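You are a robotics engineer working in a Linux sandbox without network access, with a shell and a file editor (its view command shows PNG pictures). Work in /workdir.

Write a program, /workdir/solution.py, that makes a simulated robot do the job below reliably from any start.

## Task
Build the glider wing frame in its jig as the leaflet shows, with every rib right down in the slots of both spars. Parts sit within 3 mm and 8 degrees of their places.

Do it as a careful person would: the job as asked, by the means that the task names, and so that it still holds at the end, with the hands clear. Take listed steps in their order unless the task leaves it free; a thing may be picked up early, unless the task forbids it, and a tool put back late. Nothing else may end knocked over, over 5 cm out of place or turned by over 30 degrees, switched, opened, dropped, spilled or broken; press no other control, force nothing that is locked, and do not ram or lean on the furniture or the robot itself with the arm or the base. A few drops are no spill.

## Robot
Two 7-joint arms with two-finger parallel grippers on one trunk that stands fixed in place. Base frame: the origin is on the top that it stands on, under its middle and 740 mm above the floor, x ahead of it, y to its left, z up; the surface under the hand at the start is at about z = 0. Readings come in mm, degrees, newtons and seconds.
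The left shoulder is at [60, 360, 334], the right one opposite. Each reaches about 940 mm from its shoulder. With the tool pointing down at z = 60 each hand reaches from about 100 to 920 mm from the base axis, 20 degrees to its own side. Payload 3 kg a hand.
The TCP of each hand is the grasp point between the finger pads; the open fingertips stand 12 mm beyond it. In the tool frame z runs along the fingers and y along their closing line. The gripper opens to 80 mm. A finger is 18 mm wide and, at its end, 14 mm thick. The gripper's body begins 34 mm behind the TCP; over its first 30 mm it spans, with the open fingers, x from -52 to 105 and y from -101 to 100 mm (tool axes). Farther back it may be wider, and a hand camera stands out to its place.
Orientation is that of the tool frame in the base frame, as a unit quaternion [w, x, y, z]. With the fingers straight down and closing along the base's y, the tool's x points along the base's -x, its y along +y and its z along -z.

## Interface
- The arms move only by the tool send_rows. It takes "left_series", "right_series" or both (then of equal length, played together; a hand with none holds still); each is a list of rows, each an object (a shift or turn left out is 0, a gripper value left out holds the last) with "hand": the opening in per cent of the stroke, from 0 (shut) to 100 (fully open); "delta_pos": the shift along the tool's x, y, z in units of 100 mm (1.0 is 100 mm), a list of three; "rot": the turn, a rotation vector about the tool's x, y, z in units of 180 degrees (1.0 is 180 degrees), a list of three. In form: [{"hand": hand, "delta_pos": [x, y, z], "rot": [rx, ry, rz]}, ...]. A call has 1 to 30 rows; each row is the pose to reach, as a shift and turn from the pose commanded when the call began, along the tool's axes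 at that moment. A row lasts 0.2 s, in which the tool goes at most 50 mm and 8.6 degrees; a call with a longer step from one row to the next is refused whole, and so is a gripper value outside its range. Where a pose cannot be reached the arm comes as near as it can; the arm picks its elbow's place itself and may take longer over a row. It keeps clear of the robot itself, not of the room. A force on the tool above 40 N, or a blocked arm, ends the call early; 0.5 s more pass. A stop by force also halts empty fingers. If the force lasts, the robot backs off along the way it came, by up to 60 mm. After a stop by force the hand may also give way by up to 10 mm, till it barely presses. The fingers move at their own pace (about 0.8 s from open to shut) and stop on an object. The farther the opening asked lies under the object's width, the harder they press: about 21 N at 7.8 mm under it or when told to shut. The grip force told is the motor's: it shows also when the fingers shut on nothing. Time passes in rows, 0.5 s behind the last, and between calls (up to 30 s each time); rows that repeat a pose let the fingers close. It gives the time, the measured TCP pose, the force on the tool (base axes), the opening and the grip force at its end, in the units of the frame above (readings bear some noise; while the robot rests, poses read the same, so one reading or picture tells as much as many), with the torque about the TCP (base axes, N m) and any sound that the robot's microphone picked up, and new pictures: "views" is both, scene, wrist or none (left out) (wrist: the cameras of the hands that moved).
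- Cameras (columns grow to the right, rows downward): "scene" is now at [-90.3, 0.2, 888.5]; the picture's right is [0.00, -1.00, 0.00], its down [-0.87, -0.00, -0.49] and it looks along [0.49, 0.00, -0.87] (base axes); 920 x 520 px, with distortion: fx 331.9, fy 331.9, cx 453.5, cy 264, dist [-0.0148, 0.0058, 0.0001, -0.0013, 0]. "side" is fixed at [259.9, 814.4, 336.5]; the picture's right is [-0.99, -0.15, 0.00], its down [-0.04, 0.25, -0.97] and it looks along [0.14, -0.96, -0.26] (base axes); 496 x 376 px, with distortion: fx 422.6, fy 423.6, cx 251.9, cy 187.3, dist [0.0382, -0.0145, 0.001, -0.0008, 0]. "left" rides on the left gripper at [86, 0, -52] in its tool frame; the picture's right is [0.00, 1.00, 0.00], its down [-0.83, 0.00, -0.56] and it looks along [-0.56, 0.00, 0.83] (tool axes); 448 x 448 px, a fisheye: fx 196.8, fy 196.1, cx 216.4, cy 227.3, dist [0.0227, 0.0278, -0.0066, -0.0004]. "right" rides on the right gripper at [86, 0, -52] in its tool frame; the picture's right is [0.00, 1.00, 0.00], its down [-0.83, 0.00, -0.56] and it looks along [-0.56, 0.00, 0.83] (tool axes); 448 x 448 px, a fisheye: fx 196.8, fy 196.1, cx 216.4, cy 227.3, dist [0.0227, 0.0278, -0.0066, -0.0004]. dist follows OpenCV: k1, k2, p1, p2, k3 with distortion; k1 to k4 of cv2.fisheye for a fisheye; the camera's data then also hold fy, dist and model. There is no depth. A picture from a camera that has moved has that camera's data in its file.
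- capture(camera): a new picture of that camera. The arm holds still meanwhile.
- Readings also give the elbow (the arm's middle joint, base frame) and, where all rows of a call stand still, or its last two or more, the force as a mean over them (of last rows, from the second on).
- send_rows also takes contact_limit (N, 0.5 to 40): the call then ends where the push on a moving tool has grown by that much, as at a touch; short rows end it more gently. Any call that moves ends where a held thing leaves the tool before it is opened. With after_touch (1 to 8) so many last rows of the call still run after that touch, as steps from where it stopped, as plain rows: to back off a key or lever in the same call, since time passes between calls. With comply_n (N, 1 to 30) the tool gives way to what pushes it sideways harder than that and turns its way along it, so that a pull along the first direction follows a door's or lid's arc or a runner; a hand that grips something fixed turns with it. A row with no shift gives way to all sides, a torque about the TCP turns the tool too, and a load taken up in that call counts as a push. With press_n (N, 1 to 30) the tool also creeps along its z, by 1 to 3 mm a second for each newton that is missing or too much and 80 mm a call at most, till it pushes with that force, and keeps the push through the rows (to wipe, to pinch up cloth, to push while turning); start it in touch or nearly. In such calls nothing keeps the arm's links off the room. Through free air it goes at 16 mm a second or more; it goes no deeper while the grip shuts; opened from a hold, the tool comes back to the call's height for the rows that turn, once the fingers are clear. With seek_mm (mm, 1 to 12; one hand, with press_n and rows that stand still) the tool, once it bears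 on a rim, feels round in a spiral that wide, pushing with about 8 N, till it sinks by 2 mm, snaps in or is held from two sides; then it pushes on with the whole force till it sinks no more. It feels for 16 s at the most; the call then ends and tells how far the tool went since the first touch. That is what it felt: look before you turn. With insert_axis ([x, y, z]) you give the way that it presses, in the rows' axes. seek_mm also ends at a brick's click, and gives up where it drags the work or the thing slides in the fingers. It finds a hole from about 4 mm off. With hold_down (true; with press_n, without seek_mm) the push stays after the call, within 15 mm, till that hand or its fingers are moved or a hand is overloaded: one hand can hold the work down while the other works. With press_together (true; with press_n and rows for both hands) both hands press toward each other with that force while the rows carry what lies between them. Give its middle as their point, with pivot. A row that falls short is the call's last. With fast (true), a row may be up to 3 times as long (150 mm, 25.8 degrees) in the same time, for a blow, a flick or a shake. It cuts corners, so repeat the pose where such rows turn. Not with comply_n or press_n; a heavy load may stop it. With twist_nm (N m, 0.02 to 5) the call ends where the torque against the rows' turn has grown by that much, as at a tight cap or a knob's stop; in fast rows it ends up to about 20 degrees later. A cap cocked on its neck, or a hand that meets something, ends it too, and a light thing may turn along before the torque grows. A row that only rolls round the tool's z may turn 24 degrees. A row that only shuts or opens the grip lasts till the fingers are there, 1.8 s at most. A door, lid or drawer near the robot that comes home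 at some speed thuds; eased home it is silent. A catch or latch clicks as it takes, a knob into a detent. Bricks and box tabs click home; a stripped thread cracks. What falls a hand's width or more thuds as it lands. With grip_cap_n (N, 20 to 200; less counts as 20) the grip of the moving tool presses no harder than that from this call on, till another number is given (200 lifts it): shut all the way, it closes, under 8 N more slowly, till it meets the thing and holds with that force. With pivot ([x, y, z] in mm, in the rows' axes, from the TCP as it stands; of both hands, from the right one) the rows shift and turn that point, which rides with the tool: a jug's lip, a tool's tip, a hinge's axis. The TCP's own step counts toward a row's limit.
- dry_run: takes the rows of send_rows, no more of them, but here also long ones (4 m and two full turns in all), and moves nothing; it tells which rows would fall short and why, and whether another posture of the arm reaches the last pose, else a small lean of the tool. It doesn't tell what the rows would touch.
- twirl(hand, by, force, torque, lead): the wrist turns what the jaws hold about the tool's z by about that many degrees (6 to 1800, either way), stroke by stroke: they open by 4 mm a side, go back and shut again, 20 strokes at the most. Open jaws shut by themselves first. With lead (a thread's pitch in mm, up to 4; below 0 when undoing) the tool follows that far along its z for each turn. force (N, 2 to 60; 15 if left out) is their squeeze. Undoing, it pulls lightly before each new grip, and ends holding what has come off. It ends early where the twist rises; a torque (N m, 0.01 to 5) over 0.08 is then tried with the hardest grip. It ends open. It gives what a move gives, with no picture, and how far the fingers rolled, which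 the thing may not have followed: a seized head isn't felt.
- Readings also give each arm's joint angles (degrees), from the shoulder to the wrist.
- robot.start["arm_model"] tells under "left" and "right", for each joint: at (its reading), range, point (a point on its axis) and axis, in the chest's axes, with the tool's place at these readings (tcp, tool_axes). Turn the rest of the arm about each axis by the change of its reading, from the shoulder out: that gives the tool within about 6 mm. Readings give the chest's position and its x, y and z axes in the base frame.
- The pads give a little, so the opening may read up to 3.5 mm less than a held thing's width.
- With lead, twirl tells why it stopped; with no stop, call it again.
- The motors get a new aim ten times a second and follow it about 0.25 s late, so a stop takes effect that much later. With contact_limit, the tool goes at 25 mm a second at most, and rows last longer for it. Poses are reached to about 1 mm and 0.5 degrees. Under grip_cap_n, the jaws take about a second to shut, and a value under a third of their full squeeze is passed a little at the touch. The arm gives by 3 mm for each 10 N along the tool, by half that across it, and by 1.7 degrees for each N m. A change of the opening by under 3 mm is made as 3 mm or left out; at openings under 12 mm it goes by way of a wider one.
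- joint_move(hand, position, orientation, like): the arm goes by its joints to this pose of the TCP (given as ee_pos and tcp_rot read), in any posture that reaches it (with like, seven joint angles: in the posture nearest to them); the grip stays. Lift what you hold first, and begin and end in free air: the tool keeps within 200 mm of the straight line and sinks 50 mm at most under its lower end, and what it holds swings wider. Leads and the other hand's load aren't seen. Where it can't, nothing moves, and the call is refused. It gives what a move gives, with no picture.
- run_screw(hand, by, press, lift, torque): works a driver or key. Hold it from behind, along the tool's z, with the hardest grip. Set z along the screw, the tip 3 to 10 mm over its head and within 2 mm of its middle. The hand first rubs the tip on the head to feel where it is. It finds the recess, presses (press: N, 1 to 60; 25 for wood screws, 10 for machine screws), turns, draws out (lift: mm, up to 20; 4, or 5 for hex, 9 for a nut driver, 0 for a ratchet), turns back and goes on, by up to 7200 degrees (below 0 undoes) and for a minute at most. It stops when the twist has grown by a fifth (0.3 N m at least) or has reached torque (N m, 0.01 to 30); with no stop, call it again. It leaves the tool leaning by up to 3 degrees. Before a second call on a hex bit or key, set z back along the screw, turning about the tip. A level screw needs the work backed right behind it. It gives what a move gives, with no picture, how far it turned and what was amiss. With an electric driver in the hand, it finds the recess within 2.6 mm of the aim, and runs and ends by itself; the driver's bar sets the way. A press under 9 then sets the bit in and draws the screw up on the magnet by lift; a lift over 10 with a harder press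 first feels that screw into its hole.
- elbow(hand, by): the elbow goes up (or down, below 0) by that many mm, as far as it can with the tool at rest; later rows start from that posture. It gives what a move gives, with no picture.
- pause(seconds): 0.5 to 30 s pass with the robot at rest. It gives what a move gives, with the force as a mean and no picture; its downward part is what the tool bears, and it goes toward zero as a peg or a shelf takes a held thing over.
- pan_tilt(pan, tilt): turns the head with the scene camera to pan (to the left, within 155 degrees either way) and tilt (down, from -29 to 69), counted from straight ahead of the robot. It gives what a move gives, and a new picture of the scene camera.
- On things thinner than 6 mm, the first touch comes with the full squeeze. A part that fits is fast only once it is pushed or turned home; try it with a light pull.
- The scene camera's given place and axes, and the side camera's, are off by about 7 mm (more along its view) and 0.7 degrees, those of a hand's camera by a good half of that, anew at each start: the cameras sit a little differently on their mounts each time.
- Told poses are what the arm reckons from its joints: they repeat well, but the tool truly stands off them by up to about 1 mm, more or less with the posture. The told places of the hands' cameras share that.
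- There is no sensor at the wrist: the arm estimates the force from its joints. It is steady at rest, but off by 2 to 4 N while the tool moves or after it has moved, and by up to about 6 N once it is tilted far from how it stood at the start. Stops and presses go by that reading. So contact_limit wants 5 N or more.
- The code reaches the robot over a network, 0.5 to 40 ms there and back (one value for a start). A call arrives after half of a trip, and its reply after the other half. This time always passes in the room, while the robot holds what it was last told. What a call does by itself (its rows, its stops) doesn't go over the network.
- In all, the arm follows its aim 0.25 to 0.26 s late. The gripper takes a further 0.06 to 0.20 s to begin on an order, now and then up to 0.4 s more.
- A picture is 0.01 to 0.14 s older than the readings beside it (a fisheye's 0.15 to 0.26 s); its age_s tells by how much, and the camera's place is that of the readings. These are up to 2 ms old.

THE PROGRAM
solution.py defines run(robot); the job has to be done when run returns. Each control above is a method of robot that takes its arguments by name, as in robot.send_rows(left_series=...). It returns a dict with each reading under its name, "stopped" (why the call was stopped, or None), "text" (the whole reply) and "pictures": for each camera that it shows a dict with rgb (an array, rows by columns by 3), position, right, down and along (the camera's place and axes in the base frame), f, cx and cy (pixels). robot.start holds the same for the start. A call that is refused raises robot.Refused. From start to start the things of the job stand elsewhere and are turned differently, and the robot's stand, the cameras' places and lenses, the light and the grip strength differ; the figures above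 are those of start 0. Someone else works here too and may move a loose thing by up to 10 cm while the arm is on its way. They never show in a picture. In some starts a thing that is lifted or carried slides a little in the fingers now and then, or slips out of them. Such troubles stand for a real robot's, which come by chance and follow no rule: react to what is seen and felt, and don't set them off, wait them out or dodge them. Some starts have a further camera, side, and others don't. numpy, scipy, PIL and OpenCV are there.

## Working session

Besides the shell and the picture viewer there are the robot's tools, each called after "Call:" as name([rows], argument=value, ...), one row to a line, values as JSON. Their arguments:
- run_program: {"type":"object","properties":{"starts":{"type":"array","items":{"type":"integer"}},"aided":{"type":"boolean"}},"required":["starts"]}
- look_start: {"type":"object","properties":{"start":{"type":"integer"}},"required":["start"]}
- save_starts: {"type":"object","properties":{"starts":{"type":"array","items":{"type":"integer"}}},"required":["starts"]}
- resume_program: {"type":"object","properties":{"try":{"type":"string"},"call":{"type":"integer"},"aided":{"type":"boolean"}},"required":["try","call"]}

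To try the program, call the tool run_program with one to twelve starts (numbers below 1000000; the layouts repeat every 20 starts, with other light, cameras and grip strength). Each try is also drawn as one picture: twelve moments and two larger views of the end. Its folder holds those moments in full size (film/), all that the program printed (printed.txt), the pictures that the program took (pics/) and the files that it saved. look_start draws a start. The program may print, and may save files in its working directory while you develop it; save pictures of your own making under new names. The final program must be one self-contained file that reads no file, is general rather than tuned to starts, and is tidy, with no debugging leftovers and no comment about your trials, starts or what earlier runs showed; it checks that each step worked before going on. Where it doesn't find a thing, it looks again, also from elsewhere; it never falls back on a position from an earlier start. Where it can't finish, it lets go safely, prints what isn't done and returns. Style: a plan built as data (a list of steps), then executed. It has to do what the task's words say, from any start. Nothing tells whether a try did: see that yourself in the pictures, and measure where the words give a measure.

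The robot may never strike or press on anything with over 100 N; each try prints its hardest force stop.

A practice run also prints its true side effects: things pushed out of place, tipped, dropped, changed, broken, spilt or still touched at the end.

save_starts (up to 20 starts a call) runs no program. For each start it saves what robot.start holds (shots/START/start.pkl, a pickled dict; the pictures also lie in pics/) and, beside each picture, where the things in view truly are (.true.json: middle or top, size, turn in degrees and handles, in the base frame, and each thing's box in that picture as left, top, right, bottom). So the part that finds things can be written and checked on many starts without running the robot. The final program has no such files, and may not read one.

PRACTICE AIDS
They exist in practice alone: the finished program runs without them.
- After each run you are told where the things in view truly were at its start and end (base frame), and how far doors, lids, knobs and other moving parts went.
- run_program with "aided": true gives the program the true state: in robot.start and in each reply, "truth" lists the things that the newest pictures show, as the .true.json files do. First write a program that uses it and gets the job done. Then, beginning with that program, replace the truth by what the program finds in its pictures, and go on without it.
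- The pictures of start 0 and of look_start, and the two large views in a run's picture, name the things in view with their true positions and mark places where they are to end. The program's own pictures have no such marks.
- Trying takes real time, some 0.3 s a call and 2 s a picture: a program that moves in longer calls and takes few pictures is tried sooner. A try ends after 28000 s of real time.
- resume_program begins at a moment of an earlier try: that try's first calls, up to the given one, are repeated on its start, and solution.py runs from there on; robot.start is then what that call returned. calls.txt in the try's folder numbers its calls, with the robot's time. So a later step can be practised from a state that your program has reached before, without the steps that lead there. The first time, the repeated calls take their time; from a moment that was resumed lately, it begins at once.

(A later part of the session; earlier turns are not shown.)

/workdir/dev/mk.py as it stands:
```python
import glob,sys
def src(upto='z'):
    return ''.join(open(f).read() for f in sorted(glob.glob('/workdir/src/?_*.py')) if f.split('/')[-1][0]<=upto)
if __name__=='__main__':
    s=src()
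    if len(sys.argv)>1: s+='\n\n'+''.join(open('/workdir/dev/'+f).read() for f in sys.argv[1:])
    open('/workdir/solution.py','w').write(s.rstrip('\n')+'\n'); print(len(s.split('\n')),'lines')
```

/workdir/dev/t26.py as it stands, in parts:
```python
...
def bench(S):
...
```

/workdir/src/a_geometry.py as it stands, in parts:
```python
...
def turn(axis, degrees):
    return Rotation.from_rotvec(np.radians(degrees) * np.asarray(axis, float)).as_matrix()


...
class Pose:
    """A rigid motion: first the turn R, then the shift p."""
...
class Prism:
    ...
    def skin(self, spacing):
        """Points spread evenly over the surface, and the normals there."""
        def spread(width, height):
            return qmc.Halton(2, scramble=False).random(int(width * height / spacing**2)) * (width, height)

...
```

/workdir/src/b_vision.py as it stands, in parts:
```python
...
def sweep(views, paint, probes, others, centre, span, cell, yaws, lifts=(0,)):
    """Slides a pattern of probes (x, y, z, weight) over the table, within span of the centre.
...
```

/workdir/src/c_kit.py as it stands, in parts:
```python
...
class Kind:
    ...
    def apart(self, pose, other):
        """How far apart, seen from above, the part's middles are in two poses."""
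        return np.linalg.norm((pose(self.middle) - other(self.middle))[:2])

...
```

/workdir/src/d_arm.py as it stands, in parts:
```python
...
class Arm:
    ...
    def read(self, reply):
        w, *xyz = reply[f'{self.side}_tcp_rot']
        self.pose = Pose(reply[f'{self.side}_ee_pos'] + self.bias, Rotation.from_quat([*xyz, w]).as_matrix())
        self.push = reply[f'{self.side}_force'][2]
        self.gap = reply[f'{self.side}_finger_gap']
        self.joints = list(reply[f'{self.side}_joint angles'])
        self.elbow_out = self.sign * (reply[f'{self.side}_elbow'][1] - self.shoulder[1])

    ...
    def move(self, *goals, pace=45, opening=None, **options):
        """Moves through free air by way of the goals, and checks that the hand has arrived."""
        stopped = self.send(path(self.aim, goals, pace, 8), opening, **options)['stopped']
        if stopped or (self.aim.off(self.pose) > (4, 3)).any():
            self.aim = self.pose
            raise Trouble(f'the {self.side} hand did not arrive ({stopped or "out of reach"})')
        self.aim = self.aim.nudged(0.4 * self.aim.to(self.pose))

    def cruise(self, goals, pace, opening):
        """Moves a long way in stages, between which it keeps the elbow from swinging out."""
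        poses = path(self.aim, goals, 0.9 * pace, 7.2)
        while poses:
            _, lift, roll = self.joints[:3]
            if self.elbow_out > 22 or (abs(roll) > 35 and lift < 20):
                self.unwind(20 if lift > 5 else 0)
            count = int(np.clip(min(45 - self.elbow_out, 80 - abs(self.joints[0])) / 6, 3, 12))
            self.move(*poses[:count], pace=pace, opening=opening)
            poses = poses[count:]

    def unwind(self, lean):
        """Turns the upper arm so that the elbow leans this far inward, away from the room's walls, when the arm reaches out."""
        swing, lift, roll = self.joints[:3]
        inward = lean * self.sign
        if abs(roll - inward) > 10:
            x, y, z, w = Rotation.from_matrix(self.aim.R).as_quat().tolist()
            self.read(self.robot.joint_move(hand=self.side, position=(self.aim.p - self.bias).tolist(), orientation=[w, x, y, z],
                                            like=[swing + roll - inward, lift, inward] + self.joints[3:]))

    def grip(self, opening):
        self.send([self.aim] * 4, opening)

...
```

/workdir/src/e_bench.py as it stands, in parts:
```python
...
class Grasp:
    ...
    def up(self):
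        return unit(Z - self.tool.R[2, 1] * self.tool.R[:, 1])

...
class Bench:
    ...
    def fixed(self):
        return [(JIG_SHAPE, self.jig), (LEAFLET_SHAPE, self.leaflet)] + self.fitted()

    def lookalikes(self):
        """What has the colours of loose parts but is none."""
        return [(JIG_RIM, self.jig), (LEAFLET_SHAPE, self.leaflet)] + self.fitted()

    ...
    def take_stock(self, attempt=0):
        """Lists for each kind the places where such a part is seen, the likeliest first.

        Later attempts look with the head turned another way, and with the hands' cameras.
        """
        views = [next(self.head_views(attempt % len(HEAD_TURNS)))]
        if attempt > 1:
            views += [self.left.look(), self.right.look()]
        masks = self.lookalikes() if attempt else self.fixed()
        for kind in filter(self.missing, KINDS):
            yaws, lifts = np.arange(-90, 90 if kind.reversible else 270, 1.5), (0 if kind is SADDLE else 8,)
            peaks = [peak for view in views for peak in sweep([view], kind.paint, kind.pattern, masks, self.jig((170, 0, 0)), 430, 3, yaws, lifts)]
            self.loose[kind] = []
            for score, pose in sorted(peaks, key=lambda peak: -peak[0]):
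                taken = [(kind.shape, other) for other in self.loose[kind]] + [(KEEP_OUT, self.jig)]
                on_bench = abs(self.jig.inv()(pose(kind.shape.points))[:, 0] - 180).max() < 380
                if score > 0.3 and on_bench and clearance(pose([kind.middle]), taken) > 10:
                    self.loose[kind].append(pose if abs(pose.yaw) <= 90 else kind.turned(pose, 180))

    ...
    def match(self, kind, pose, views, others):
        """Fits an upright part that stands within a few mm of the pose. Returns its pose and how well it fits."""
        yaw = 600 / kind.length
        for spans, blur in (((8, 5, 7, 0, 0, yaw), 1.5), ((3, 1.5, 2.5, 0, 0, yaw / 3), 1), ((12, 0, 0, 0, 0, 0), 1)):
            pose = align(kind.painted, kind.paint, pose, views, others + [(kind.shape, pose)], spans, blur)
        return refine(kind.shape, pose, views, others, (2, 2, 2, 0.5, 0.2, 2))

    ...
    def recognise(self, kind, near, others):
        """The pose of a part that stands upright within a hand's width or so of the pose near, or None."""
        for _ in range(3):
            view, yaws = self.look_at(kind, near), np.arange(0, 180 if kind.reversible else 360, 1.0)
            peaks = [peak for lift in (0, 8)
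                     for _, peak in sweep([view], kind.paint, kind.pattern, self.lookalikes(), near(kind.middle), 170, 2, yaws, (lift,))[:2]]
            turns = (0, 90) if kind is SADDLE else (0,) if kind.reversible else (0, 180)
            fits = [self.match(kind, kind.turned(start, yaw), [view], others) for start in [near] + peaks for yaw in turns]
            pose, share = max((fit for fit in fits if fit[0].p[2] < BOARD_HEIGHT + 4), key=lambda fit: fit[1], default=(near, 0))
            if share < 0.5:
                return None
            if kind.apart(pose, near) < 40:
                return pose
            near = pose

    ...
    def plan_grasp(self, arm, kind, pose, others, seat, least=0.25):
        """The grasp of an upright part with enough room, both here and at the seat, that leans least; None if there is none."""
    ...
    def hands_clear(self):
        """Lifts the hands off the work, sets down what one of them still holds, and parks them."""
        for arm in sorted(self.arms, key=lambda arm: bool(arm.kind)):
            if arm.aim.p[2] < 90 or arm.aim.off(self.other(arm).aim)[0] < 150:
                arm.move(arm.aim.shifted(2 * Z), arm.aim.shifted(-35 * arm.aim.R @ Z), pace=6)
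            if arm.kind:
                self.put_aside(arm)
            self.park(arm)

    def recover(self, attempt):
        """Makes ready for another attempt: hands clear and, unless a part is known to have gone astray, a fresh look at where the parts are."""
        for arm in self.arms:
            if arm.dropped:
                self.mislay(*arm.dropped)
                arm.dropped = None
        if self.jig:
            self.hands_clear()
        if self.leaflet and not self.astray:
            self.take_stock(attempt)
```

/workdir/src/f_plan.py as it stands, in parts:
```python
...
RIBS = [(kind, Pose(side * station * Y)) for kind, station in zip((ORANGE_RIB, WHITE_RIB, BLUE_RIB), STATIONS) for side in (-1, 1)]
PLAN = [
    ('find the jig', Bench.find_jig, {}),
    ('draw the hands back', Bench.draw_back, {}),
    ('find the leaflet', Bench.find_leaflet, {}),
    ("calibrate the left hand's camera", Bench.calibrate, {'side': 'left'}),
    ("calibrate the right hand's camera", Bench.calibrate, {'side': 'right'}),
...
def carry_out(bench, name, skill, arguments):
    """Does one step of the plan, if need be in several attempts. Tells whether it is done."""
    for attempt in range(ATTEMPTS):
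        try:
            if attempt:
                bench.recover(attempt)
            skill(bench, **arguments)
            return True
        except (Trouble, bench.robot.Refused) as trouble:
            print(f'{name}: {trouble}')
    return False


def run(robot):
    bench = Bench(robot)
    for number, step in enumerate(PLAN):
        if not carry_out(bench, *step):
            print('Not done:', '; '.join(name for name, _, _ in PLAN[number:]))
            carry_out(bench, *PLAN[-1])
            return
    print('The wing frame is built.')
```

```bash
cd /workdir && tail -42 runs/054_start37/trace.txt | cut -c1-230
```

```text
62 left 99.3 [306.7, -60.1, 87.6] [-0.12, 0.006, 0.993, 0.001] elbow [232.1, 263.0, 594.1] [13.5, 25.1, 41.4, 134.2, -9.3, 35.4, 60.6] [0.3, -0.5, -1.1] 13.3
63 left 100.2 [306.8, -60.1, 87.6] [-0.12, 0.007, 0.993, 0.0] elbow [232.1, 263.0, 594.1] [13.4, 25.1, 41.4, 134.2, -9.4, 35.4, 60.5] [0.4, -0.5, -1.0] 13.3
64 left 103.1 [524.6, 282.3, 260.1] [-0.003, 0.006, 1.0, -0.001] elbow [95.9, 330.0, 657.0] [-20.5, -8.6, 29.7, 138.6, 5.8, 49.3, 4.5] [-0.5, -1.9, -0.4] 13.3
65 right 104.9 [589.7, -382.5, 128.2] [0.0, -0.155, 0.988, 0.002] elbow [227.0, -345.9, 614.1] [11.5, 16.5, -13.5, 131.4, 7.5, 32.7, -25.7] [1.1, 1.0, 0.4] 34.0
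66 right 105.6 [608.5, -378.8, 94.2] [-0.001, -0.194, 0.981, -0.001] elbow [259.1, -341.1, 592.1] [10.0, 23.3, -11.3, 127.3, 8.6, 30.2, -30.3] [1.2, 1.0, 1.7] 34.0
67 right 106.5 [608.2, -378.7, 94.5] [0.0, -0.194, 0.981, -0.001] elbow [258.0, -340.9, 593.1] [10.0, 23.2, -11.3, 127.4, 8.6, 30.0, -30.3] [1.3, 0.9, 1.2] 34.0
68 right 111.6 [569.5, -339.6, 77.6] [0.09, -0.081, 0.993, 0.007] elbow [244.0, -330.8, 602.1] [11.8, 20.2, -6.8, 140.8, 18.8, 9.1, -21.9] [0.6, -0.6, 1.0] 34.0
69 right 113.2 [569.3, -340.0, 77.7] [0.089, -0.083, 0.993, 0.007] elbow [244.1, -331.9, 602.0] [11.6, 20.2, -6.7, 140.8, 18.7, 9.4, -22.1] [1.0, -0.1, 0.7] 34.0
70 right 115.3 [568.2, -339.6, 77.5] [0.174, -0.078, 0.982, 0.013] elbow [252.2, -361.1, 598.0] [-5.4, 21.7, 12.0, 144.9, 26.9, -7.0, -31.4] [2.8, 0.3, 0.3] 34.0
71 right 117.6 [569.1, -340.3, 32.4] [0.174, -0.078, 0.982, 0.013] elbow [289.1, -373.9, 566.1] [-9.0, 30.4, 15.0, 142.2, 24.9, -13.1, -31.6] [2.0, 0.0, 1.7] 34.0
72 right 119.3 [569.1, -340.3, 32.4] [0.174, -0.078, 0.982, 0.013] elbow [289.0, -375.1, 565.8] [-9.0, 30.4, 15.1, 142.3, 24.9, -13.1, -31.6] [2.1, 0.2, 1.9] 12.5
73 right 120.4 [569.1, -340.0, 47.8] [0.174, -0.078, 0.982, 0.013] elbow [277.1, -370.0, 578.0] [-8.1, 27.5, 14.3, 143.2, 25.4, -11.1, -31.4] [1.2, 1.1, -0.4] 12.5
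74 right 121.3 [569.4, -339.8, 77.1] [0.17, -0.073, 0.983, 0.014] elbow [251.9, -358.9, 597.8] [-4.3, 21.6, 10.8, 144.5, 26.6, -6.1, -30.4] [2.7, 2.3, 0.9] 12.5
75 right 123.3 [478.5, -239.1, 119.8] [0.164, -0.317, 0.933, 0.054] elbow [176.0, -344.9, 639.0] [-23.0, 8.1, 46.2, 155.6, 53.0, -1.0, -68.7] [2.1, 1.7, 0.2] 12.5
76 right 125.5 [479.0, -239.6, 119.4] [0.163, -0.316, 0.933, 0.056] elbow [165.9, -310.0, 638.9] [26.0, 6.4, -1.1, 152.6, 70.2, 4.7, -81.9] [2.6, -0.2, 0.0] 12.5
77 right 127.8 [316.3, -56.9, 119.5] [0.126, -0.692, 0.7, 0.124] elbow [109.9, -289.0, 648.8] [39.7, 0.8, 16.2, 158.2, 70.8, 11.4, -102.3] [1.6, 1.3, -0.1] 12.5
78 right 128.5 [316.7, -56.7, 100.4] [0.123, -0.693, 0.7, 0.121] elbow [128.0, -272.9, 641.0] [39.6, 5.4, 16.8, 156.0, 77.2, 9.4, -109.0] [1.4, 1.1, 0.9] 12.5
79 right 130.0 [316.9, -57.3, 75.7] [0.122, -0.693, 0.7, 0.121] elbow [152.1, -253.9, 629.0] [38.9, 11.2, 17.7, 152.5, 88.4, 7.5, -120.9] [0.5, 0.5, 1.1] 12.5
80 right 130.9 [316.9, -57.2, 75.9] [0.123, -0.693, 0.7, 0.121] elbow [152.1, -253.9, 629.0] [38.9, 11.1, 17.7, 152.5, 88.5, 7.5, -121.0] [0.5, 0.4, 1.1] 12.5
81 right 132.4 [317.3, -54.9, 68.6] [0.123, -0.693, 0.7, 0.121] elbow [159.9, -247.0, 624.0] [38.9, 13.1, 17.8, 151.0, 91.6, 6.9, -124.3] [0.6, 1.1, 0.5] 12.5
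82 right 133.3 [317.1, -54.4, 65.2] [0.123, -0.693, 0.7, 0.121] elbow [162.1, -244.9, 622.1] [38.9, 13.9, 17.8, 150.5, 93.0, 6.7, -125.8] [-0.3, 0.8, 0.1] 12.5
83 right 134.3 [317.2, -54.3, 62.6] [0.123, -0.692, 0.701, 0.122] elbow [165.1, -243.1, 620.2] [38.9, 14.5, 17.7, 150.0, 94.3, 6.5, -127.2] [1.5, 1.4, 0.7] 12.5
84 right 135.2 [317.2, -54.2, 60.0] [0.123, -0.693, 0.7, 0.122] elbow [163.0, -238.1, 618.9] [42.2, 14.8, 14.4, 149.6, 95.6, 7.2, -128.3] [2.1, 0.7, -0.2] 12.5
85 right 136.1 [316.5, -54.3, 56.2] [0.123, -0.693, 0.7, 0.122] elbow [166.1, -235.9, 617.0] [42.3, 15.6, 14.4, 149.1, 97.5, 7.1, -130.3] [2.6, 1.9, 0.5] 12.5
86 right 137.0 [316.4, -54.0, 53.6] [0.123, -0.693, 0.7, 0.122] elbow [167.9, -233.9, 615.0] [42.4, 16.2, 14.2, 148.7, 98.6, 7.0, -131.5] [2.0, 0.7, 0.1] 12.5
87 right 137.9 [317.2, -54.3, 50.9] [0.123, -0.692, 0.701, 0.121] elbow [171.0, -232.0, 613.2] [42.4, 16.9, 14.0, 148.2, 99.8, 7.0, -132.9] [1.6, 0.1, 1.6] 12.5
88 right 138.8 [316.5, -54.8, 47.6] [0.122, -0.693, 0.7, 0.121] elbow [173.1, -230.0, 611.0] [42.6, 17.5, 13.8, 147.8, 101.3, 7.0, -134.5] [1.8, 0.1, 2.1] 12.5
89 right 139.7 [317.1, -55.2, 43.9] [0.122, -0.693, 0.7, 0.121] elbow [176.2, -227.0, 608.9] [42.7, 18.3, 13.5, 147.2, 102.6, 7.0, -136.2] [0.6, 0.0, 0.1] 12.5
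90 right 140.6 [317.4, -54.0, 41.5] [0.123, -0.693, 0.7, 0.121] elbow [178.0, -225.0, 607.1] [42.9, 18.9, 13.3, 146.7, 103.6, 7.0, -137.2] [2.5, 0.7, 0.3] 12.5
91 right 141.5 [317.4, -54.3, 41.4] [0.124, -0.693, 0.7, 0.121] elbow [178.0, -225.0, 607.1] [42.9, 18.9, 13.2, 146.7, 104.2, 7.1, -137.8] [0.8, -1.7, 14.2] 12.5
92 right 142.4 [317.4, -54.2, 41.4] [0.124, -0.693, 0.7, 0.121] elbow [178.0, -225.0, 607.1] [42.9, 18.9, 13.3, 146.7, 103.7, 7.0, -137.3] [1.4, 0.2, 1.6] 12.5
93 right 143.9 [317.5, -54.3, 42.3] [0.124, -0.693, 0.7, 0.121] elbow [177.1, -226.0, 608.0] [42.8, 18.7, 13.4, 146.9, 103.3, 7.0, -136.9] [1.7, 0.1, 0.6] 19.5
94 right 145.4 [317.7, -54.4, 91.8] [0.122, -0.693, 0.7, 0.121] elbow [136.0, -264.0, 636.9] [42.2, 7.6, 14.5, 154.5, 80.8, 8.9, -112.5] [2.7, 2.7, -1.2] 19.5
95 right 147.9 [409.8, -20.8, 87.0] [-0.056, -0.464, 0.884, -0.005] elbow [166.9, -216.1, 606.9] [60.4, 18.9, -15.5, 134.9, 11.5, 33.7, -20.0] [1.2, 1.3, 0.8] 19.5
96 right 148.8 [440.0, -8.8, 85.3] [-0.112, -0.372, 0.92, -0.045] elbow [182.9, -190.9, 584.9] [60.9, 25.7, -17.9, 122.9, 10.5, 47.0, -8.4] [-0.5, 0.8, -0.3] 19.5
97 right 149.7 [439.9, -8.9, 85.3] [-0.111, -0.373, 0.92, -0.045] elbow [182.9, -190.9, 584.9] [60.9, 25.7, -17.9, 123.1, 10.4, 46.7, -8.5] [-0.6, 0.8, -0.4] 19.5
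98 right 151.7 [446.1, -2.9, 118.8] [-0.111, -0.373, 0.92, -0.045] elbow [177.1, -202.9, 595.1] [61.0, 22.7, -18.5, 121.4, 8.7, 51.2, -7.4] [1.3, 0.0, -0.8] 19.5
99 right 152.8 [466.7, -122.4, 160.8] [-0.081, -0.262, 0.961, -0.028] elbow [156.0, -281.1, 635.9] [56.0, 8.2, -25.4, 135.6, 3.9, 46.9, -3.0] [-0.6, 0.0, -0.6] 19.5
100 right 154.9 [494.8, -278.3, 216.7] [-0.037, -0.109, 0.993, -0.016] elbow [113.1, -371.9, 655.8] [44.7, -7.0, -33.8, 143.1, -7.3, 47.3, 3.9] [1.1, 0.7, 0.3] 19.5
101 right 156.2 [513.4, -382.3, 252.8] [-0.004, -0.011, 1.0, -0.001] elbow [87.0, -411.0, 656.1] [40.2, -13.0, -42.8, 142.0, -11.9, 48.7, 5.0] [0.9, 1.2, 1.5] 19.5
102 right 158.6 [513.8, -382.6, 252.9] [-0.004, -0.011, 1.0, -0.002] elbow [88.9, -369.9, 659.0] [6.5, -9.7, -9.3, 142.1, -2.3, 47.9, -2.3] [0.8, 1.0, 0.4] 19.5
103 right 159.3 [515.4, -399.0, 259.0] [0.001, 0.005, 1.0, -0.002] elbow [86.0, -372.0, 659.1] [5.4, -10.1, -10.2, 141.5, -2.6, 48.3, -2.3] [1.9, 2.8, -0.6] 19.5
```

```bash
cd /workdir && cat > dev/t44.py <<'E'
import re,ast,glob,sys,numpy as np
rates=[]
for d in sorted(sum([glob.glob(f'/workdir/runs/{a}*/trace.txt') for a in sys.argv[1:]],[])):
    last={}; top={'left':[], 'right':[]}
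    for l in open(d):
        m=re.match(r'(\d+) (\w+) ([\d.]+) (\[.*?\]) (\[.*?\]) elbow (\[.*?\]) (\[.*?\])',l)
        if not m: continue
        n,h=int(m[1]),m[2]; p,q,e,j=[np.array(ast.literal_eval(m[i])) for i in (4,5,6,7)]
        out=(e[1]-360) if h=='left' else (-360-e[1])
        if h in last:
            p0,out0,j0=last[h]; dist=np.linalg.norm(p-p0)
            if dist>60 and out>10: rates.append((round(out),round(out0),round((out-out0)/dist*43,1),j0[:3].round().tolist(),j[:3].round().tolist(),h,d.split('/')[-2],n))
        last[h]=(p,out,j); top[h].append(out)
    print(d.split('/')[-2],{h:round(max(v)) for h,v in top.items() if v},end='; ')
print()
for r in sorted(rates,reverse=True)[:25]: print(r)
E
python dev/t44.py 053 054
```

```text
053_start24 {'left': -4, 'right': 23}; 053_start25 {'left': -3, 'right': 35}; 053_start27 {'left': -3, 'right': 24}; 053_start32 {'left': -2, 'right': 24}; 053_start34 {'left': -15, 'right': 44}; 053_start37 {'left': -2, 'right': 26}; 053_start39 {'left': 4, 'right': 42}; 053_start40 {'left': -5, 'right': 23}; 053_start41 {'left': -4, 'right': 25}; 053_start43 {'left': -4, 'right': 26}; 053_start46 {'left': -10, 'right': 29}; 053_start50 {'left': -4, 'right': 24}; 054_start18 {'left': -5, 'right': 29}; 054_start24 {'left': -10, 'right': 22}; 054_start25 {'left': -10, 'right': 17}; 054_start27 {'left': -9, 'right': 19}; 054_start28 {'left': -11, 'right': 19}; 054_start34 {'left': -15, 'right': 21}; 054_start35 {'left': -9, 'right': 29}; 054_start37 {'left': -17, 'right': 51}; 054_start39 {'left': -5, 'right': 16}; 054_start40 {'left': -6, 'right': 20}; 054_start50 {'left': -8, 'right': 36}; 
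(51, 12, np.float64(15.1), [45.0, -7.0, -34.0], [40.0, -13.0, -43.0], 'right', '054_start37', 101)
(42, 8, np.float64(11.5), [40.0, -7.0, -29.0], [34.0, -12.0, -38.0], 'right', '053_start39', 757)
(36, -53, np.float64(14.8), [43.0, 4.0, -16.0], [30.0, -11.0, -34.0], 'right', '054_start50', 136)
(35, 22, np.float64(4.5), [-16.0, 3.0, 4.0], [-13.0, 18.0, 3.0], 'right', '053_start25', 1083)
(30, 14, np.float64(8.2), [-18.0, -2.0, 5.0], [-17.0, 9.0, 6.0], 'right', '053_start25', 901)
(29, 21, np.float64(2.1), [-11.0, 3.0, -2.0], [-8.0, 24.0, -1.0], 'right', '053_start25', 1174)
(29, 17, np.float64(4.1), [29.0, -12.0, -18.0], [22.0, -11.0, -26.0], 'right', '053_start46', 653)
(29, -16, np.float64(11.2), [29.0, -3.0, -13.0], [22.0, -11.0, -26.0], 'right', '054_start18', 100)
(29, -29, np.float64(11.7), [33.0, -0.0, -12.0], [23.0, -10.0, -27.0], 'right', '054_start35', 102)
(28, 21, np.float64(2.4), [-10.0, 3.0, -2.0], [-8.0, 19.0, -1.0], 'right', '053_start25', 1128)
(27, 20, np.float64(1.8), [-9.0, 4.0, -3.0], [-7.0, 24.0, -2.0], 'right', '053_start25', 1038)
(27, 20, np.float64(1.8), [-9.0, 3.0, -3.0], [-7.0, 24.0, -2.0], 'right', '053_start25', 765)
(26, 20, np.float64(1.5), [-9.0, 3.0, -3.0], [-6.0, 24.0, -2.0], 'right', '053_start25', 857)
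(26, 20, np.float64(1.5), [-9.0, 3.0, -3.0], [-7.0, 24.0, -2.0], 'right', '053_start25', 1218)
(26, 17, np.float64(2.2), [-10.0, -2.0, -3.0], [-7.0, 19.0, -2.0], 'right', '053_start25', 992)
(26, 7, np.float64(4.7), [30.0, -10.0, -14.0], [20.0, -10.0, -24.0], 'right', '053_start43', 540)
(25, 18, np.float64(1.8), [-10.0, -2.0, -4.0], [-7.0, 19.0, -2.0], 'right', '053_start25', 947)
(25, 15, np.float64(5.1), [-12.0, -2.0, -1.0], [-11.0, 8.0, 0.0], 'right', '053_start25', 810)
(25, 13, np.float64(4.0), [26.0, -12.0, -15.0], [19.0, -10.0, -23.0], 'right', '053_start25', 582)
(25, 8, np.float64(3.0), [26.0, -14.0, -8.0], [12.0, -9.0, -22.0], 'right', '053_start34', 781)
(25, -8, np.float64(5.7), [34.0, -8.0, -10.0], [20.0, -10.0, -24.0], 'right', '053_start41', 237)
(24, 13, np.float64(3.7), [26.0, -11.0, -16.0], [19.0, -10.0, -23.0], 'right', '053_start37', 578)
(24, -1, np.float64(5.2), [26.0, -11.0, -7.0], [18.0, -10.0, -23.0], 'right', '053_start46', 255)
(24, -3, np.float64(4.6), [24.0, -11.0, -5.0], [10.0, -9.0, -21.0], 'right', '053_start34', 381)
(24, -8, np.float64(5.6), [33.0, -9.0, -8.0], [19.0, -10.0, -23.0], 'right', '053_start32', 246)
```

```bash
cd /workdir && python - <<'E'
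p='src/d_arm.py'; s=open(p).read()
old=s[s.index("            _, lift, roll = self.joints[:3]\n            if self.elbow_out > 22"):s.index("            self.move(*poses[:count]")]
new='''            swing, lift, roll = self.joints[:3]
            if self.elbow_out > 22 or (abs(roll) > 35 and lift < 20) or (swing > 32 and lift < 5):
                self.unwind(20 if lift > 5 else 0)
            swing = abs(self.joints[0])
            count = int(np.clip(min((45 - self.elbow_out) / max(6, 0.4 * swing), (80 - swing) / 6), 3, 12))
'''
s=s.replace(old,new)
old=s[s.index("    def unwind(self, lean):"):s.index("    def grip(self, opening):")]
new='''    def unwind(self, lean):
        """Turns the upper arm, with the tool at rest, so that the elbow leans this far to the left when the arm reaches out."""
        swing, lift, roll = self.joints[:3]
        wanted = lean * self.sign
        if abs(roll - wanted) > 10:
            x, y, z, w = Rotation.from_matrix(self.aim.R).as_quat().tolist()
            self.read(self.robot.joint_move(hand=self.side, position=(self.aim.p - self.bias).tolist(), orientation=[w, x, y, z],
                                            like=[swing + roll - wanted, lift, wanted] + self.joints[3:]))

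'''
s=s.replace(old,new)
open(p,'w').write(s)
E
sed -n '/def cruise/,/def grip/p' src/d_arm.py; grep -n "limit\|##" runs/054_start24/log.txt | cut -c1-200; grep -B3 -A3 "passed its" runs/054_start24/log.txt | cut -c1-200; cat dev/o_drop.py
```

```text
    def cruise(self, goals, pace, opening):
        """Moves a long way in stages, between which it keeps the elbow from swinging out."""
        poses = path(self.aim, goals, 0.9 * pace, 7.2)
        while poses:
            swing, lift, roll = self.joints[:3]
            if self.elbow_out > 22 or (abs(roll) > 35 and lift < 20) or (swing > 32 and lift < 5):
                self.unwind(20 if lift > 5 else 0)
            swing = abs(self.joints[0])
            count = int(np.clip(min((45 - self.elbow_out) / max(6, 0.4 * swing), (80 - swing) / 6), 3, 12))
            self.move(*poses[:count], pace=pace, opening=opening)
            poses = poses[count:]

    def unwind(self, lean):
        """Turns the upper arm, with the tool at rest, so that the elbow leans this far to the left when the arm reaches out."""
        swing, lift, roll = self.joints[:3]
        wanted = lean * self.sign
        if abs(roll - wanted) > 10:
            x, y, z, w = Rotation.from_matrix(self.aim.R).as_quat().tolist()
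            self.read(self.robot.joint_move(hand=self.side, position=(self.aim.p - self.bias).tolist(), orientation=[w, x, y, z],
                                            like=[swing + roll - wanted, lift, wanted] + self.joints[3:]))

    def grip(self, opening):
37:  88.5    ## call 53 stopped in row 2 (left hand): the force on the tool passed its limit at 40 N (the readings are from after the stop); the commanded pose is now the measured one []
  77.9   took rear spar gap 4.4 slip [ 0.39  0.   -0.52  0.   -0.04  0.  ] call 44
  82.1     refine rear spar v [12] [317.2 -56.   29. ][  0.2   0.  -89.6] step [-0.02  0.24  0.06 -0.09 -0.01  0.  ] share 0.88
  82.1   home [316.5 -53.7  23.1][  0.1   0.1 -89.9] gap 4.4 call 47
  88.5    ## call 53 stopped in row 2 (left hand): the force on the tool passed its limit at 40 N (the readings are from after the stop); the commanded pose is now the measured one []
  89.3     press 317,-54 -> -0.3 | 10.7/0 7.3/-0 4.9/1 2.1/-0 -0.3/1 -0.2/1 | xy [0.59 0.1 ]
  97.5     refine rear spar v [13] [317.1 -54.9   9.1][ 0.5 -0.1 90. ] step [-0.3  -0.29  0.06  0.53 -0.1  -0.12] share 0.84
  97.5   check rear spar off 0.2

import random
_P, _ROLL = 0.7, 0.5
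_send = Arm.send; _count = [None]; _done = set(); _rnd = [None]
def _send2(arm, poses, opening=None, **k):
    if arm.kind and _count[0] is not None:
        if len(poses) >= _count[0] and 'contact_limit' not in k:
            n, _count[0] = _count[0], None
            kind, arm.kind = arm.kind, None
            way = [arm.aim] + (poses + poses[-1:] * 3)[:min(n + 2, 30)]
            if _rnd[0].random() < _ROLL and way[n].p[2] > 60:
                roll = _rnd[0].choice([-1, 1]) * 5
                if arm.room_ok(way[-1] * Pose(R=turn(X, 3 * roll))): way = [p * Pose(R=turn(X, roll * np.clip(i - n + 3, 0, min(i, 3)))) for i, p in enumerate(way)]
                way = [way[0]] + path(way[0], way[1:], 49, 8.5)
                n = len(way) - 3
            rows = [{'delta_pos': (s[:3] / 100).tolist(), 'rot': (s[3:] / 180).tolist(), **({'hand': min(100, (arm.gap + 8) / .8)} if i >= n - 1 else {})} for i, s in enumerate(map(arm.aim.to, way[1:31]))]
            arm.read(arm.robot.send_rows(**{arm.side + '_series': rows}, **k)); arm.aim = arm.pose
            arm.dropped = (kind, way[max(n - 1, 0)] * arm.held)
            raise Trouble('dropped on purpose')
        _count[0] = max(1, _count[0] - len(poses))
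    return _send(arm, poses, opening, **k)
Arm.send = _send2
_take = Bench.take
def _take2(b, arm, kind, grasp):
    Arm.room_ok = lambda a, tool: b.room(a, tool, HAND_POINTS, b.bodies()) > 10
    if b.step not in _done and not b.astray_before:
        _done.add(b.step); _rnd[0] = random.Random(repr(b.jig.p) + b.step)
        if _rnd[0].random() < _P: _count[0] = _rnd[0].choice([4, 5, 6, 7, 8, 9, 10, 11, 12, 13, 14, 15, 16, 18])
    _take(b, arm, kind, grasp)
Bench.take = _take2
_pick = Bench.pick
def _pick2(b, kind, seat):
    b.astray_before = b.astray; return _pick(b, kind, seat)
Bench.pick = _pick2
_line = Bench.line_up
def _line2(b, *a):
    out = _line(b, *a); _count[0] = None; return out
Bench.line_up = _line2
_level = Bench.level
def _level2(b, *a):
    out = _level(b, *a); _count[0] = None; return out
Bench.level = _level2
```

```bash
cd /workdir && python - <<'E'
p='src/e_bench.py'; s=open(p).read()
s=s.replace('''        """Lifts the hands off the work, sets down what one of them still holds, and parks them."""
        for arm in sorted(self.arms, key=lambda arm: bool(arm.kind)):
''','''        """Lifts the hands off the work, sets down what one of them still holds, and parks them."""
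        if not self.leaflet:
            return
        for arm in sorted(self.arms, key=lambda arm: bool(arm.kind)):
''')
s=s.replace('''        if self.jig:
            self.hands_clear()
''','''        self.hands_clear()
''')
open(p,'w').write(s)
p='src/f_plan.py'; s=open(p).read()
s=s.replace("except (Trouble, bench.robot.Refused) as trouble:","except (Trouble, ValueError, bench.robot.Refused) as trouble:")
s=s.replace('''            print('Not done:', '; '.join(name for name, _, _ in PLAN[number:]))
            carry_out(bench, *PLAN[-1])
            return
''','''            undone = PLAN[number:-1] if carry_out(bench, *PLAN[-1]) else PLAN[number:]
            if undone:
                print('Not done:', '; '.join(name for name, _, _ in undone))
                return
''')
open(p,'w').write(s)
E
python dev/mk.py; python - <<'E'
import re,collections,ast
s=open('/workdir/solution.py').read()
t=ast.parse(s)
names=collections.Counter(re.findall(r'[A-Za-z_]\w*',s))
defs=[n.name for n in ast.walk(t) if isinstance(n,(ast.FunctionDef,ast.ClassDef))]+[x.id for n in t.body if isinstance(n,ast.Assign) for tg in n.targets for x in ast.walk(tg) if isinstance(x,ast.Name)]
defs+=[n.attr for n in ast.walk(t) if isinstance(n,ast.Attribute) and isinstance(n.ctx,ast.Store)]
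defs+=[a.asname or a.name for n in t.body if isinstance(n,(ast.Import,ast.ImportFrom)) for a in n.names]
print([d for d in set(defs) if names[d]<2])
# unused locals / args
for f in ast.walk(t):
    if isinstance(f,ast.FunctionDef):
        loads={n.id for n in ast.walk(f) if isinstance(n,ast.Name) and isinstance(n.ctx,ast.Load)}
        st={n.id for n in ast.walk(f) if isinstance(n,ast.Name) and isinstance(n.ctx,ast.Store)}|{a.arg for a in f.args.args}
        u=st-loads-{'_','self'}
        if u: print(f.name,u)
print(max(map(len,s.split('\n'))), sum(len(l)>140 for l in s.split('\n')))
E
head -c 600 solution.py
```

```text
1630 lines
['__post_init__', '__call__', '__mul__']
147 14
import copy
import itertools
from dataclasses import dataclass

import cv2
import numpy as np
from scipy.ndimage import gaussian_filter1d
from scipy.optimize import least_squares
from scipy.spatial import ConvexHull
from scipy.spatial.transform import Rotation
from scipy.stats import qmc

# ---------------------------------------------------------------- geometry (mm, degrees)

X, Y, Z = np.eye(3)


def turn(axis, degrees):
    return Rotation.from_rotvec(np.radians(degrees) * np.asarray(axis, float)).as_matrix()


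def unit(v):
    return v / (np.linalg.norm(v, axis=-1, keepdims=True) + 1e-12)
```

```bash
cd /workdir && python - <<'E'
p='src/a_geometry.py'; s=open(p).read()
s='''"""Builds the glider wing frame in its jig: spars, ribs, carbon tube and servo saddle, in the leaflet's order.

The head's camera finds the jig, the leaflet and the parts. The hands' cameras, calibrated on the jig's printed lines, measure each
part before it is gripped and again over its seat. Parts go in by feel, and each is checked in its seat. A part that was moved or
has slipped out of the fingers is looked for again and, if need be, stood up. The steps are listed in PLAN, at the end of the file.
"""
'''+s
open(p,'w').write(s)
E
awk 'length>140{print FILENAME": "FNR": "$0}' src/*
```

```text
src/a_geometry.py: 113:             edges += [[(corner + (i + 0.5) / n * side + y * Y, unit(side), normal, s * Y) for i in range(n)] for y, s in ((y0, -1), (y1, 1))]
src/a_geometry.py: 128:         rows = [((self.low[0] + x, y, self.low[2] + z), s * Y) for x, z in spread(*size[::2]) if self.mask[int(4 * z + 4.5), int(4 * x + 4.5)]
src/b_vision.py: 150:         facing, along, face_a, face_b = (vectors @ turns for vectors in (kind.skin[1], shape.along[some], shape.face_a[some], shape.face_b[some]))
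src/c_kit.py: 135:         self.tumbles = [R @ turn(X if self.slender else Z, half) for R in self.sides if R[0, 0] >= 0 or not self.reversible for half in (0, 45)]
src/c_kit.py: 197: ANY_LEANS = sorted(itertools.product((0, 10, -10, -20, -28), (0, 10, -10), (0, 15, -15, 28, -28)), key=lambda lean: np.abs(lean) @ (1, 2, 1))
src/e_bench.py: 185:             peaks = [peak for view in views for peak in sweep([view], kind.paint, kind.pattern, masks, self.jig((170, 0, 0)), 430, 3, yaws, lifts)]
src/e_bench.py: 252:                      for _, peak in sweep([view], kind.paint, kind.pattern, self.lookalikes(), near(kind.middle), 170, 2, yaws, (lift,))[:2]]
src/e_bench.py: 302:             tipped = Pose(way.p + kind.width / 2 * abs(np.sin(np.radians(roll))) * Z, turn(Z, way.yaw + yaw) @ turn(Y, slope) @ turn(X, roll))
src/e_bench.py: 391:             skews = {(round(-share * roll / 5) * 5, 0) for share in (0, 0.5, 1)} | {(0, yaw) for yaw in (15, -15, 28, -28) if not kind.slender}
src/e_bench.py: 443:         """Brings the hand down gently till it bears on something, which is expected about this pose. Returns how far above the pose that is."""
src/e_bench.py: 461:             return kind.apart(place, self.origin) > 20 and any(self.plan_grasp(taker, kind, upright, others, seat, 0.7) for taker in self.arms)
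src/e_bench.py: 532:         """Lowers a part that fits loosely from the height clear into its seat. Where it bears on something, it is lifted and measured anew."""
src/e_bench.py: 674:         """Makes ready for another attempt: hands clear and, unless a part is known to have gone astray, a fresh look at where the parts are."""
src/f_plan.py: 21:     *[(f'{"left" if seat.p[1] > 0 else "right"} {kind.name} into both spars', Bench.slot_in, {'kind': kind, 'seat': seat}) for kind, seat in RIBS],
```

```bash
cd /workdir && python - <<'E'
def rep(p,*pairs):
    s=open(p).read()
    for a,b in pairs:
        assert s.count(a)==1,(p,a,s.count(a))
        s=s.replace(a,b)
    open(p,'w').write(s)
rep('src/a_geometry.py',
("normal, s * Y) for i in range(n)] for y, s in ((y0, -1), (y1, 1))]","normal, s * Y) for i in range(n)]\n                      for y, s in ((y0, -1), (y1, 1))]"),
("s * Y) for x, z in spread(*size[::2]) if self.mask[int(4 * z + 4.5), int(4 * x + 4.5)]\n                for y, s in","s * Y) for x, z in spread(*size[::2])\n                if self.mask[int(4 * z + 4.5), int(4 * x + 4.5)] for y, s in"))
rep('src/b_vision.py',
("        facing, along, face_a, face_b = (vectors @ turns for vectors in (kind.skin[1], shape.along[some], shape.face_a[some], shape.face_b[some]))\n",
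 "        facing = kind.skin[1] @ turns\n        along, face_a, face_b = (vectors[some] @ turns for vectors in (shape.along, shape.face_a, shape.face_b))\n"))
rep('src/c_kit.py',
("half) for R in self.sides if R[0, 0] >= 0 or not self.reversible for half in (0, 45)]","half)\n                        for R in self.sides if R[0, 0] >= 0 or not self.reversible for half in (0, 45)]"),
("(0, 15, -15, 28, -28)), key=lambda lean:","(0, 15, -15, 28, -28)),\n                   key=lambda lean:"))
rep('src/e_bench.py',
("        masks = self.lookalikes() if attempt else self.fixed()\n","        masks, middle = self.lookalikes() if attempt else self.fixed(), self.jig((170, 0, 0))\n"),
("masks, self.jig((170, 0, 0)), 430,","masks, middle, 430,"),
("""            peaks = [peak for lift in (0, 8)
                     for _, peak in sweep([view], kind.paint, kind.pattern, self.lookalikes(), near(kind.middle), 170, 2, yaws, (lift,))[:2]]
""","""            peaks = [peak for lift in (0, 8) for _, peak in
                     sweep([view], kind.paint, kind.pattern, self.lookalikes(), near(kind.middle), 170, 2, yaws, (lift,))[:2]]
"""),
("""            tipped = Pose(way.p + kind.width / 2 * abs(np.sin(np.radians(roll))) * Z, turn(Z, way.yaw + yaw) @ turn(Y, slope) @ turn(X, roll))
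""","""            rise = kind.width / 2 * abs(np.sin(np.radians(roll)))
            tipped = Pose(way.p + rise * Z, turn(Z, way.yaw + yaw) @ turn(Y, slope) @ turn(X, roll))
"""),
("""            skews = {(round(-share * roll / 5) * 5, 0) for share in (0, 0.5, 1)} | {(0, yaw) for yaw in (15, -15, 28, -28) if not kind.slender}
""","""            skews = {(round(-share * roll / 5) * 5, 0) for share in (0, 0.5, 1)}
            skews |= {(0, yaw) for yaw in (15, -15, 28, -28) if not kind.slender}
"""),
("Brings the hand down gently till it bears on something, which is expected about this pose. Returns how far above the pose that is.","Brings the hand down gently till it bears on something, about in this pose. Returns how far above the pose that is."),
("""            return kind.apart(place, self.origin) > 20 and any(self.plan_grasp(taker, kind, upright, others, seat, 0.7) for taker in self.arms)
""","""            grasps = (self.plan_grasp(taker, kind, upright, others, seat, 0.7) for taker in self.arms)
            return kind.apart(place, self.origin) > 20 and any(grasps)
"""),
("Lowers a part that fits loosely from the height clear into its seat. Where it bears on something, it is lifted and measured anew.","Lowers a loosely fitting part from the height clear into its seat. Where it catches, it is lifted and measured anew."),
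("Makes ready for another attempt: hands clear and, unless a part is known to have gone astray, a fresh look at where the parts are.","Makes ready for another attempt: hands clear and, unless a part is known to be astray, a fresh look at where the parts are."))
rep('src/f_plan.py',
("{'kind': kind, 'seat': seat}) for kind, seat in RIBS],","{'kind': kind, 'seat': seat})\n      for kind, seat in RIBS],"))
E
awk 'length>140{print FILENAME": "FNR": "$0}' src/*; python dev/mk.py; python -c "import solution; print(len(solution.PLAN))"; md5sum solution.py; cp solution.py /tmp/final_v1.py
```

```text
1644 lines
20
708d6d6dce01698033b32b96d6f370ae  solution.py
```

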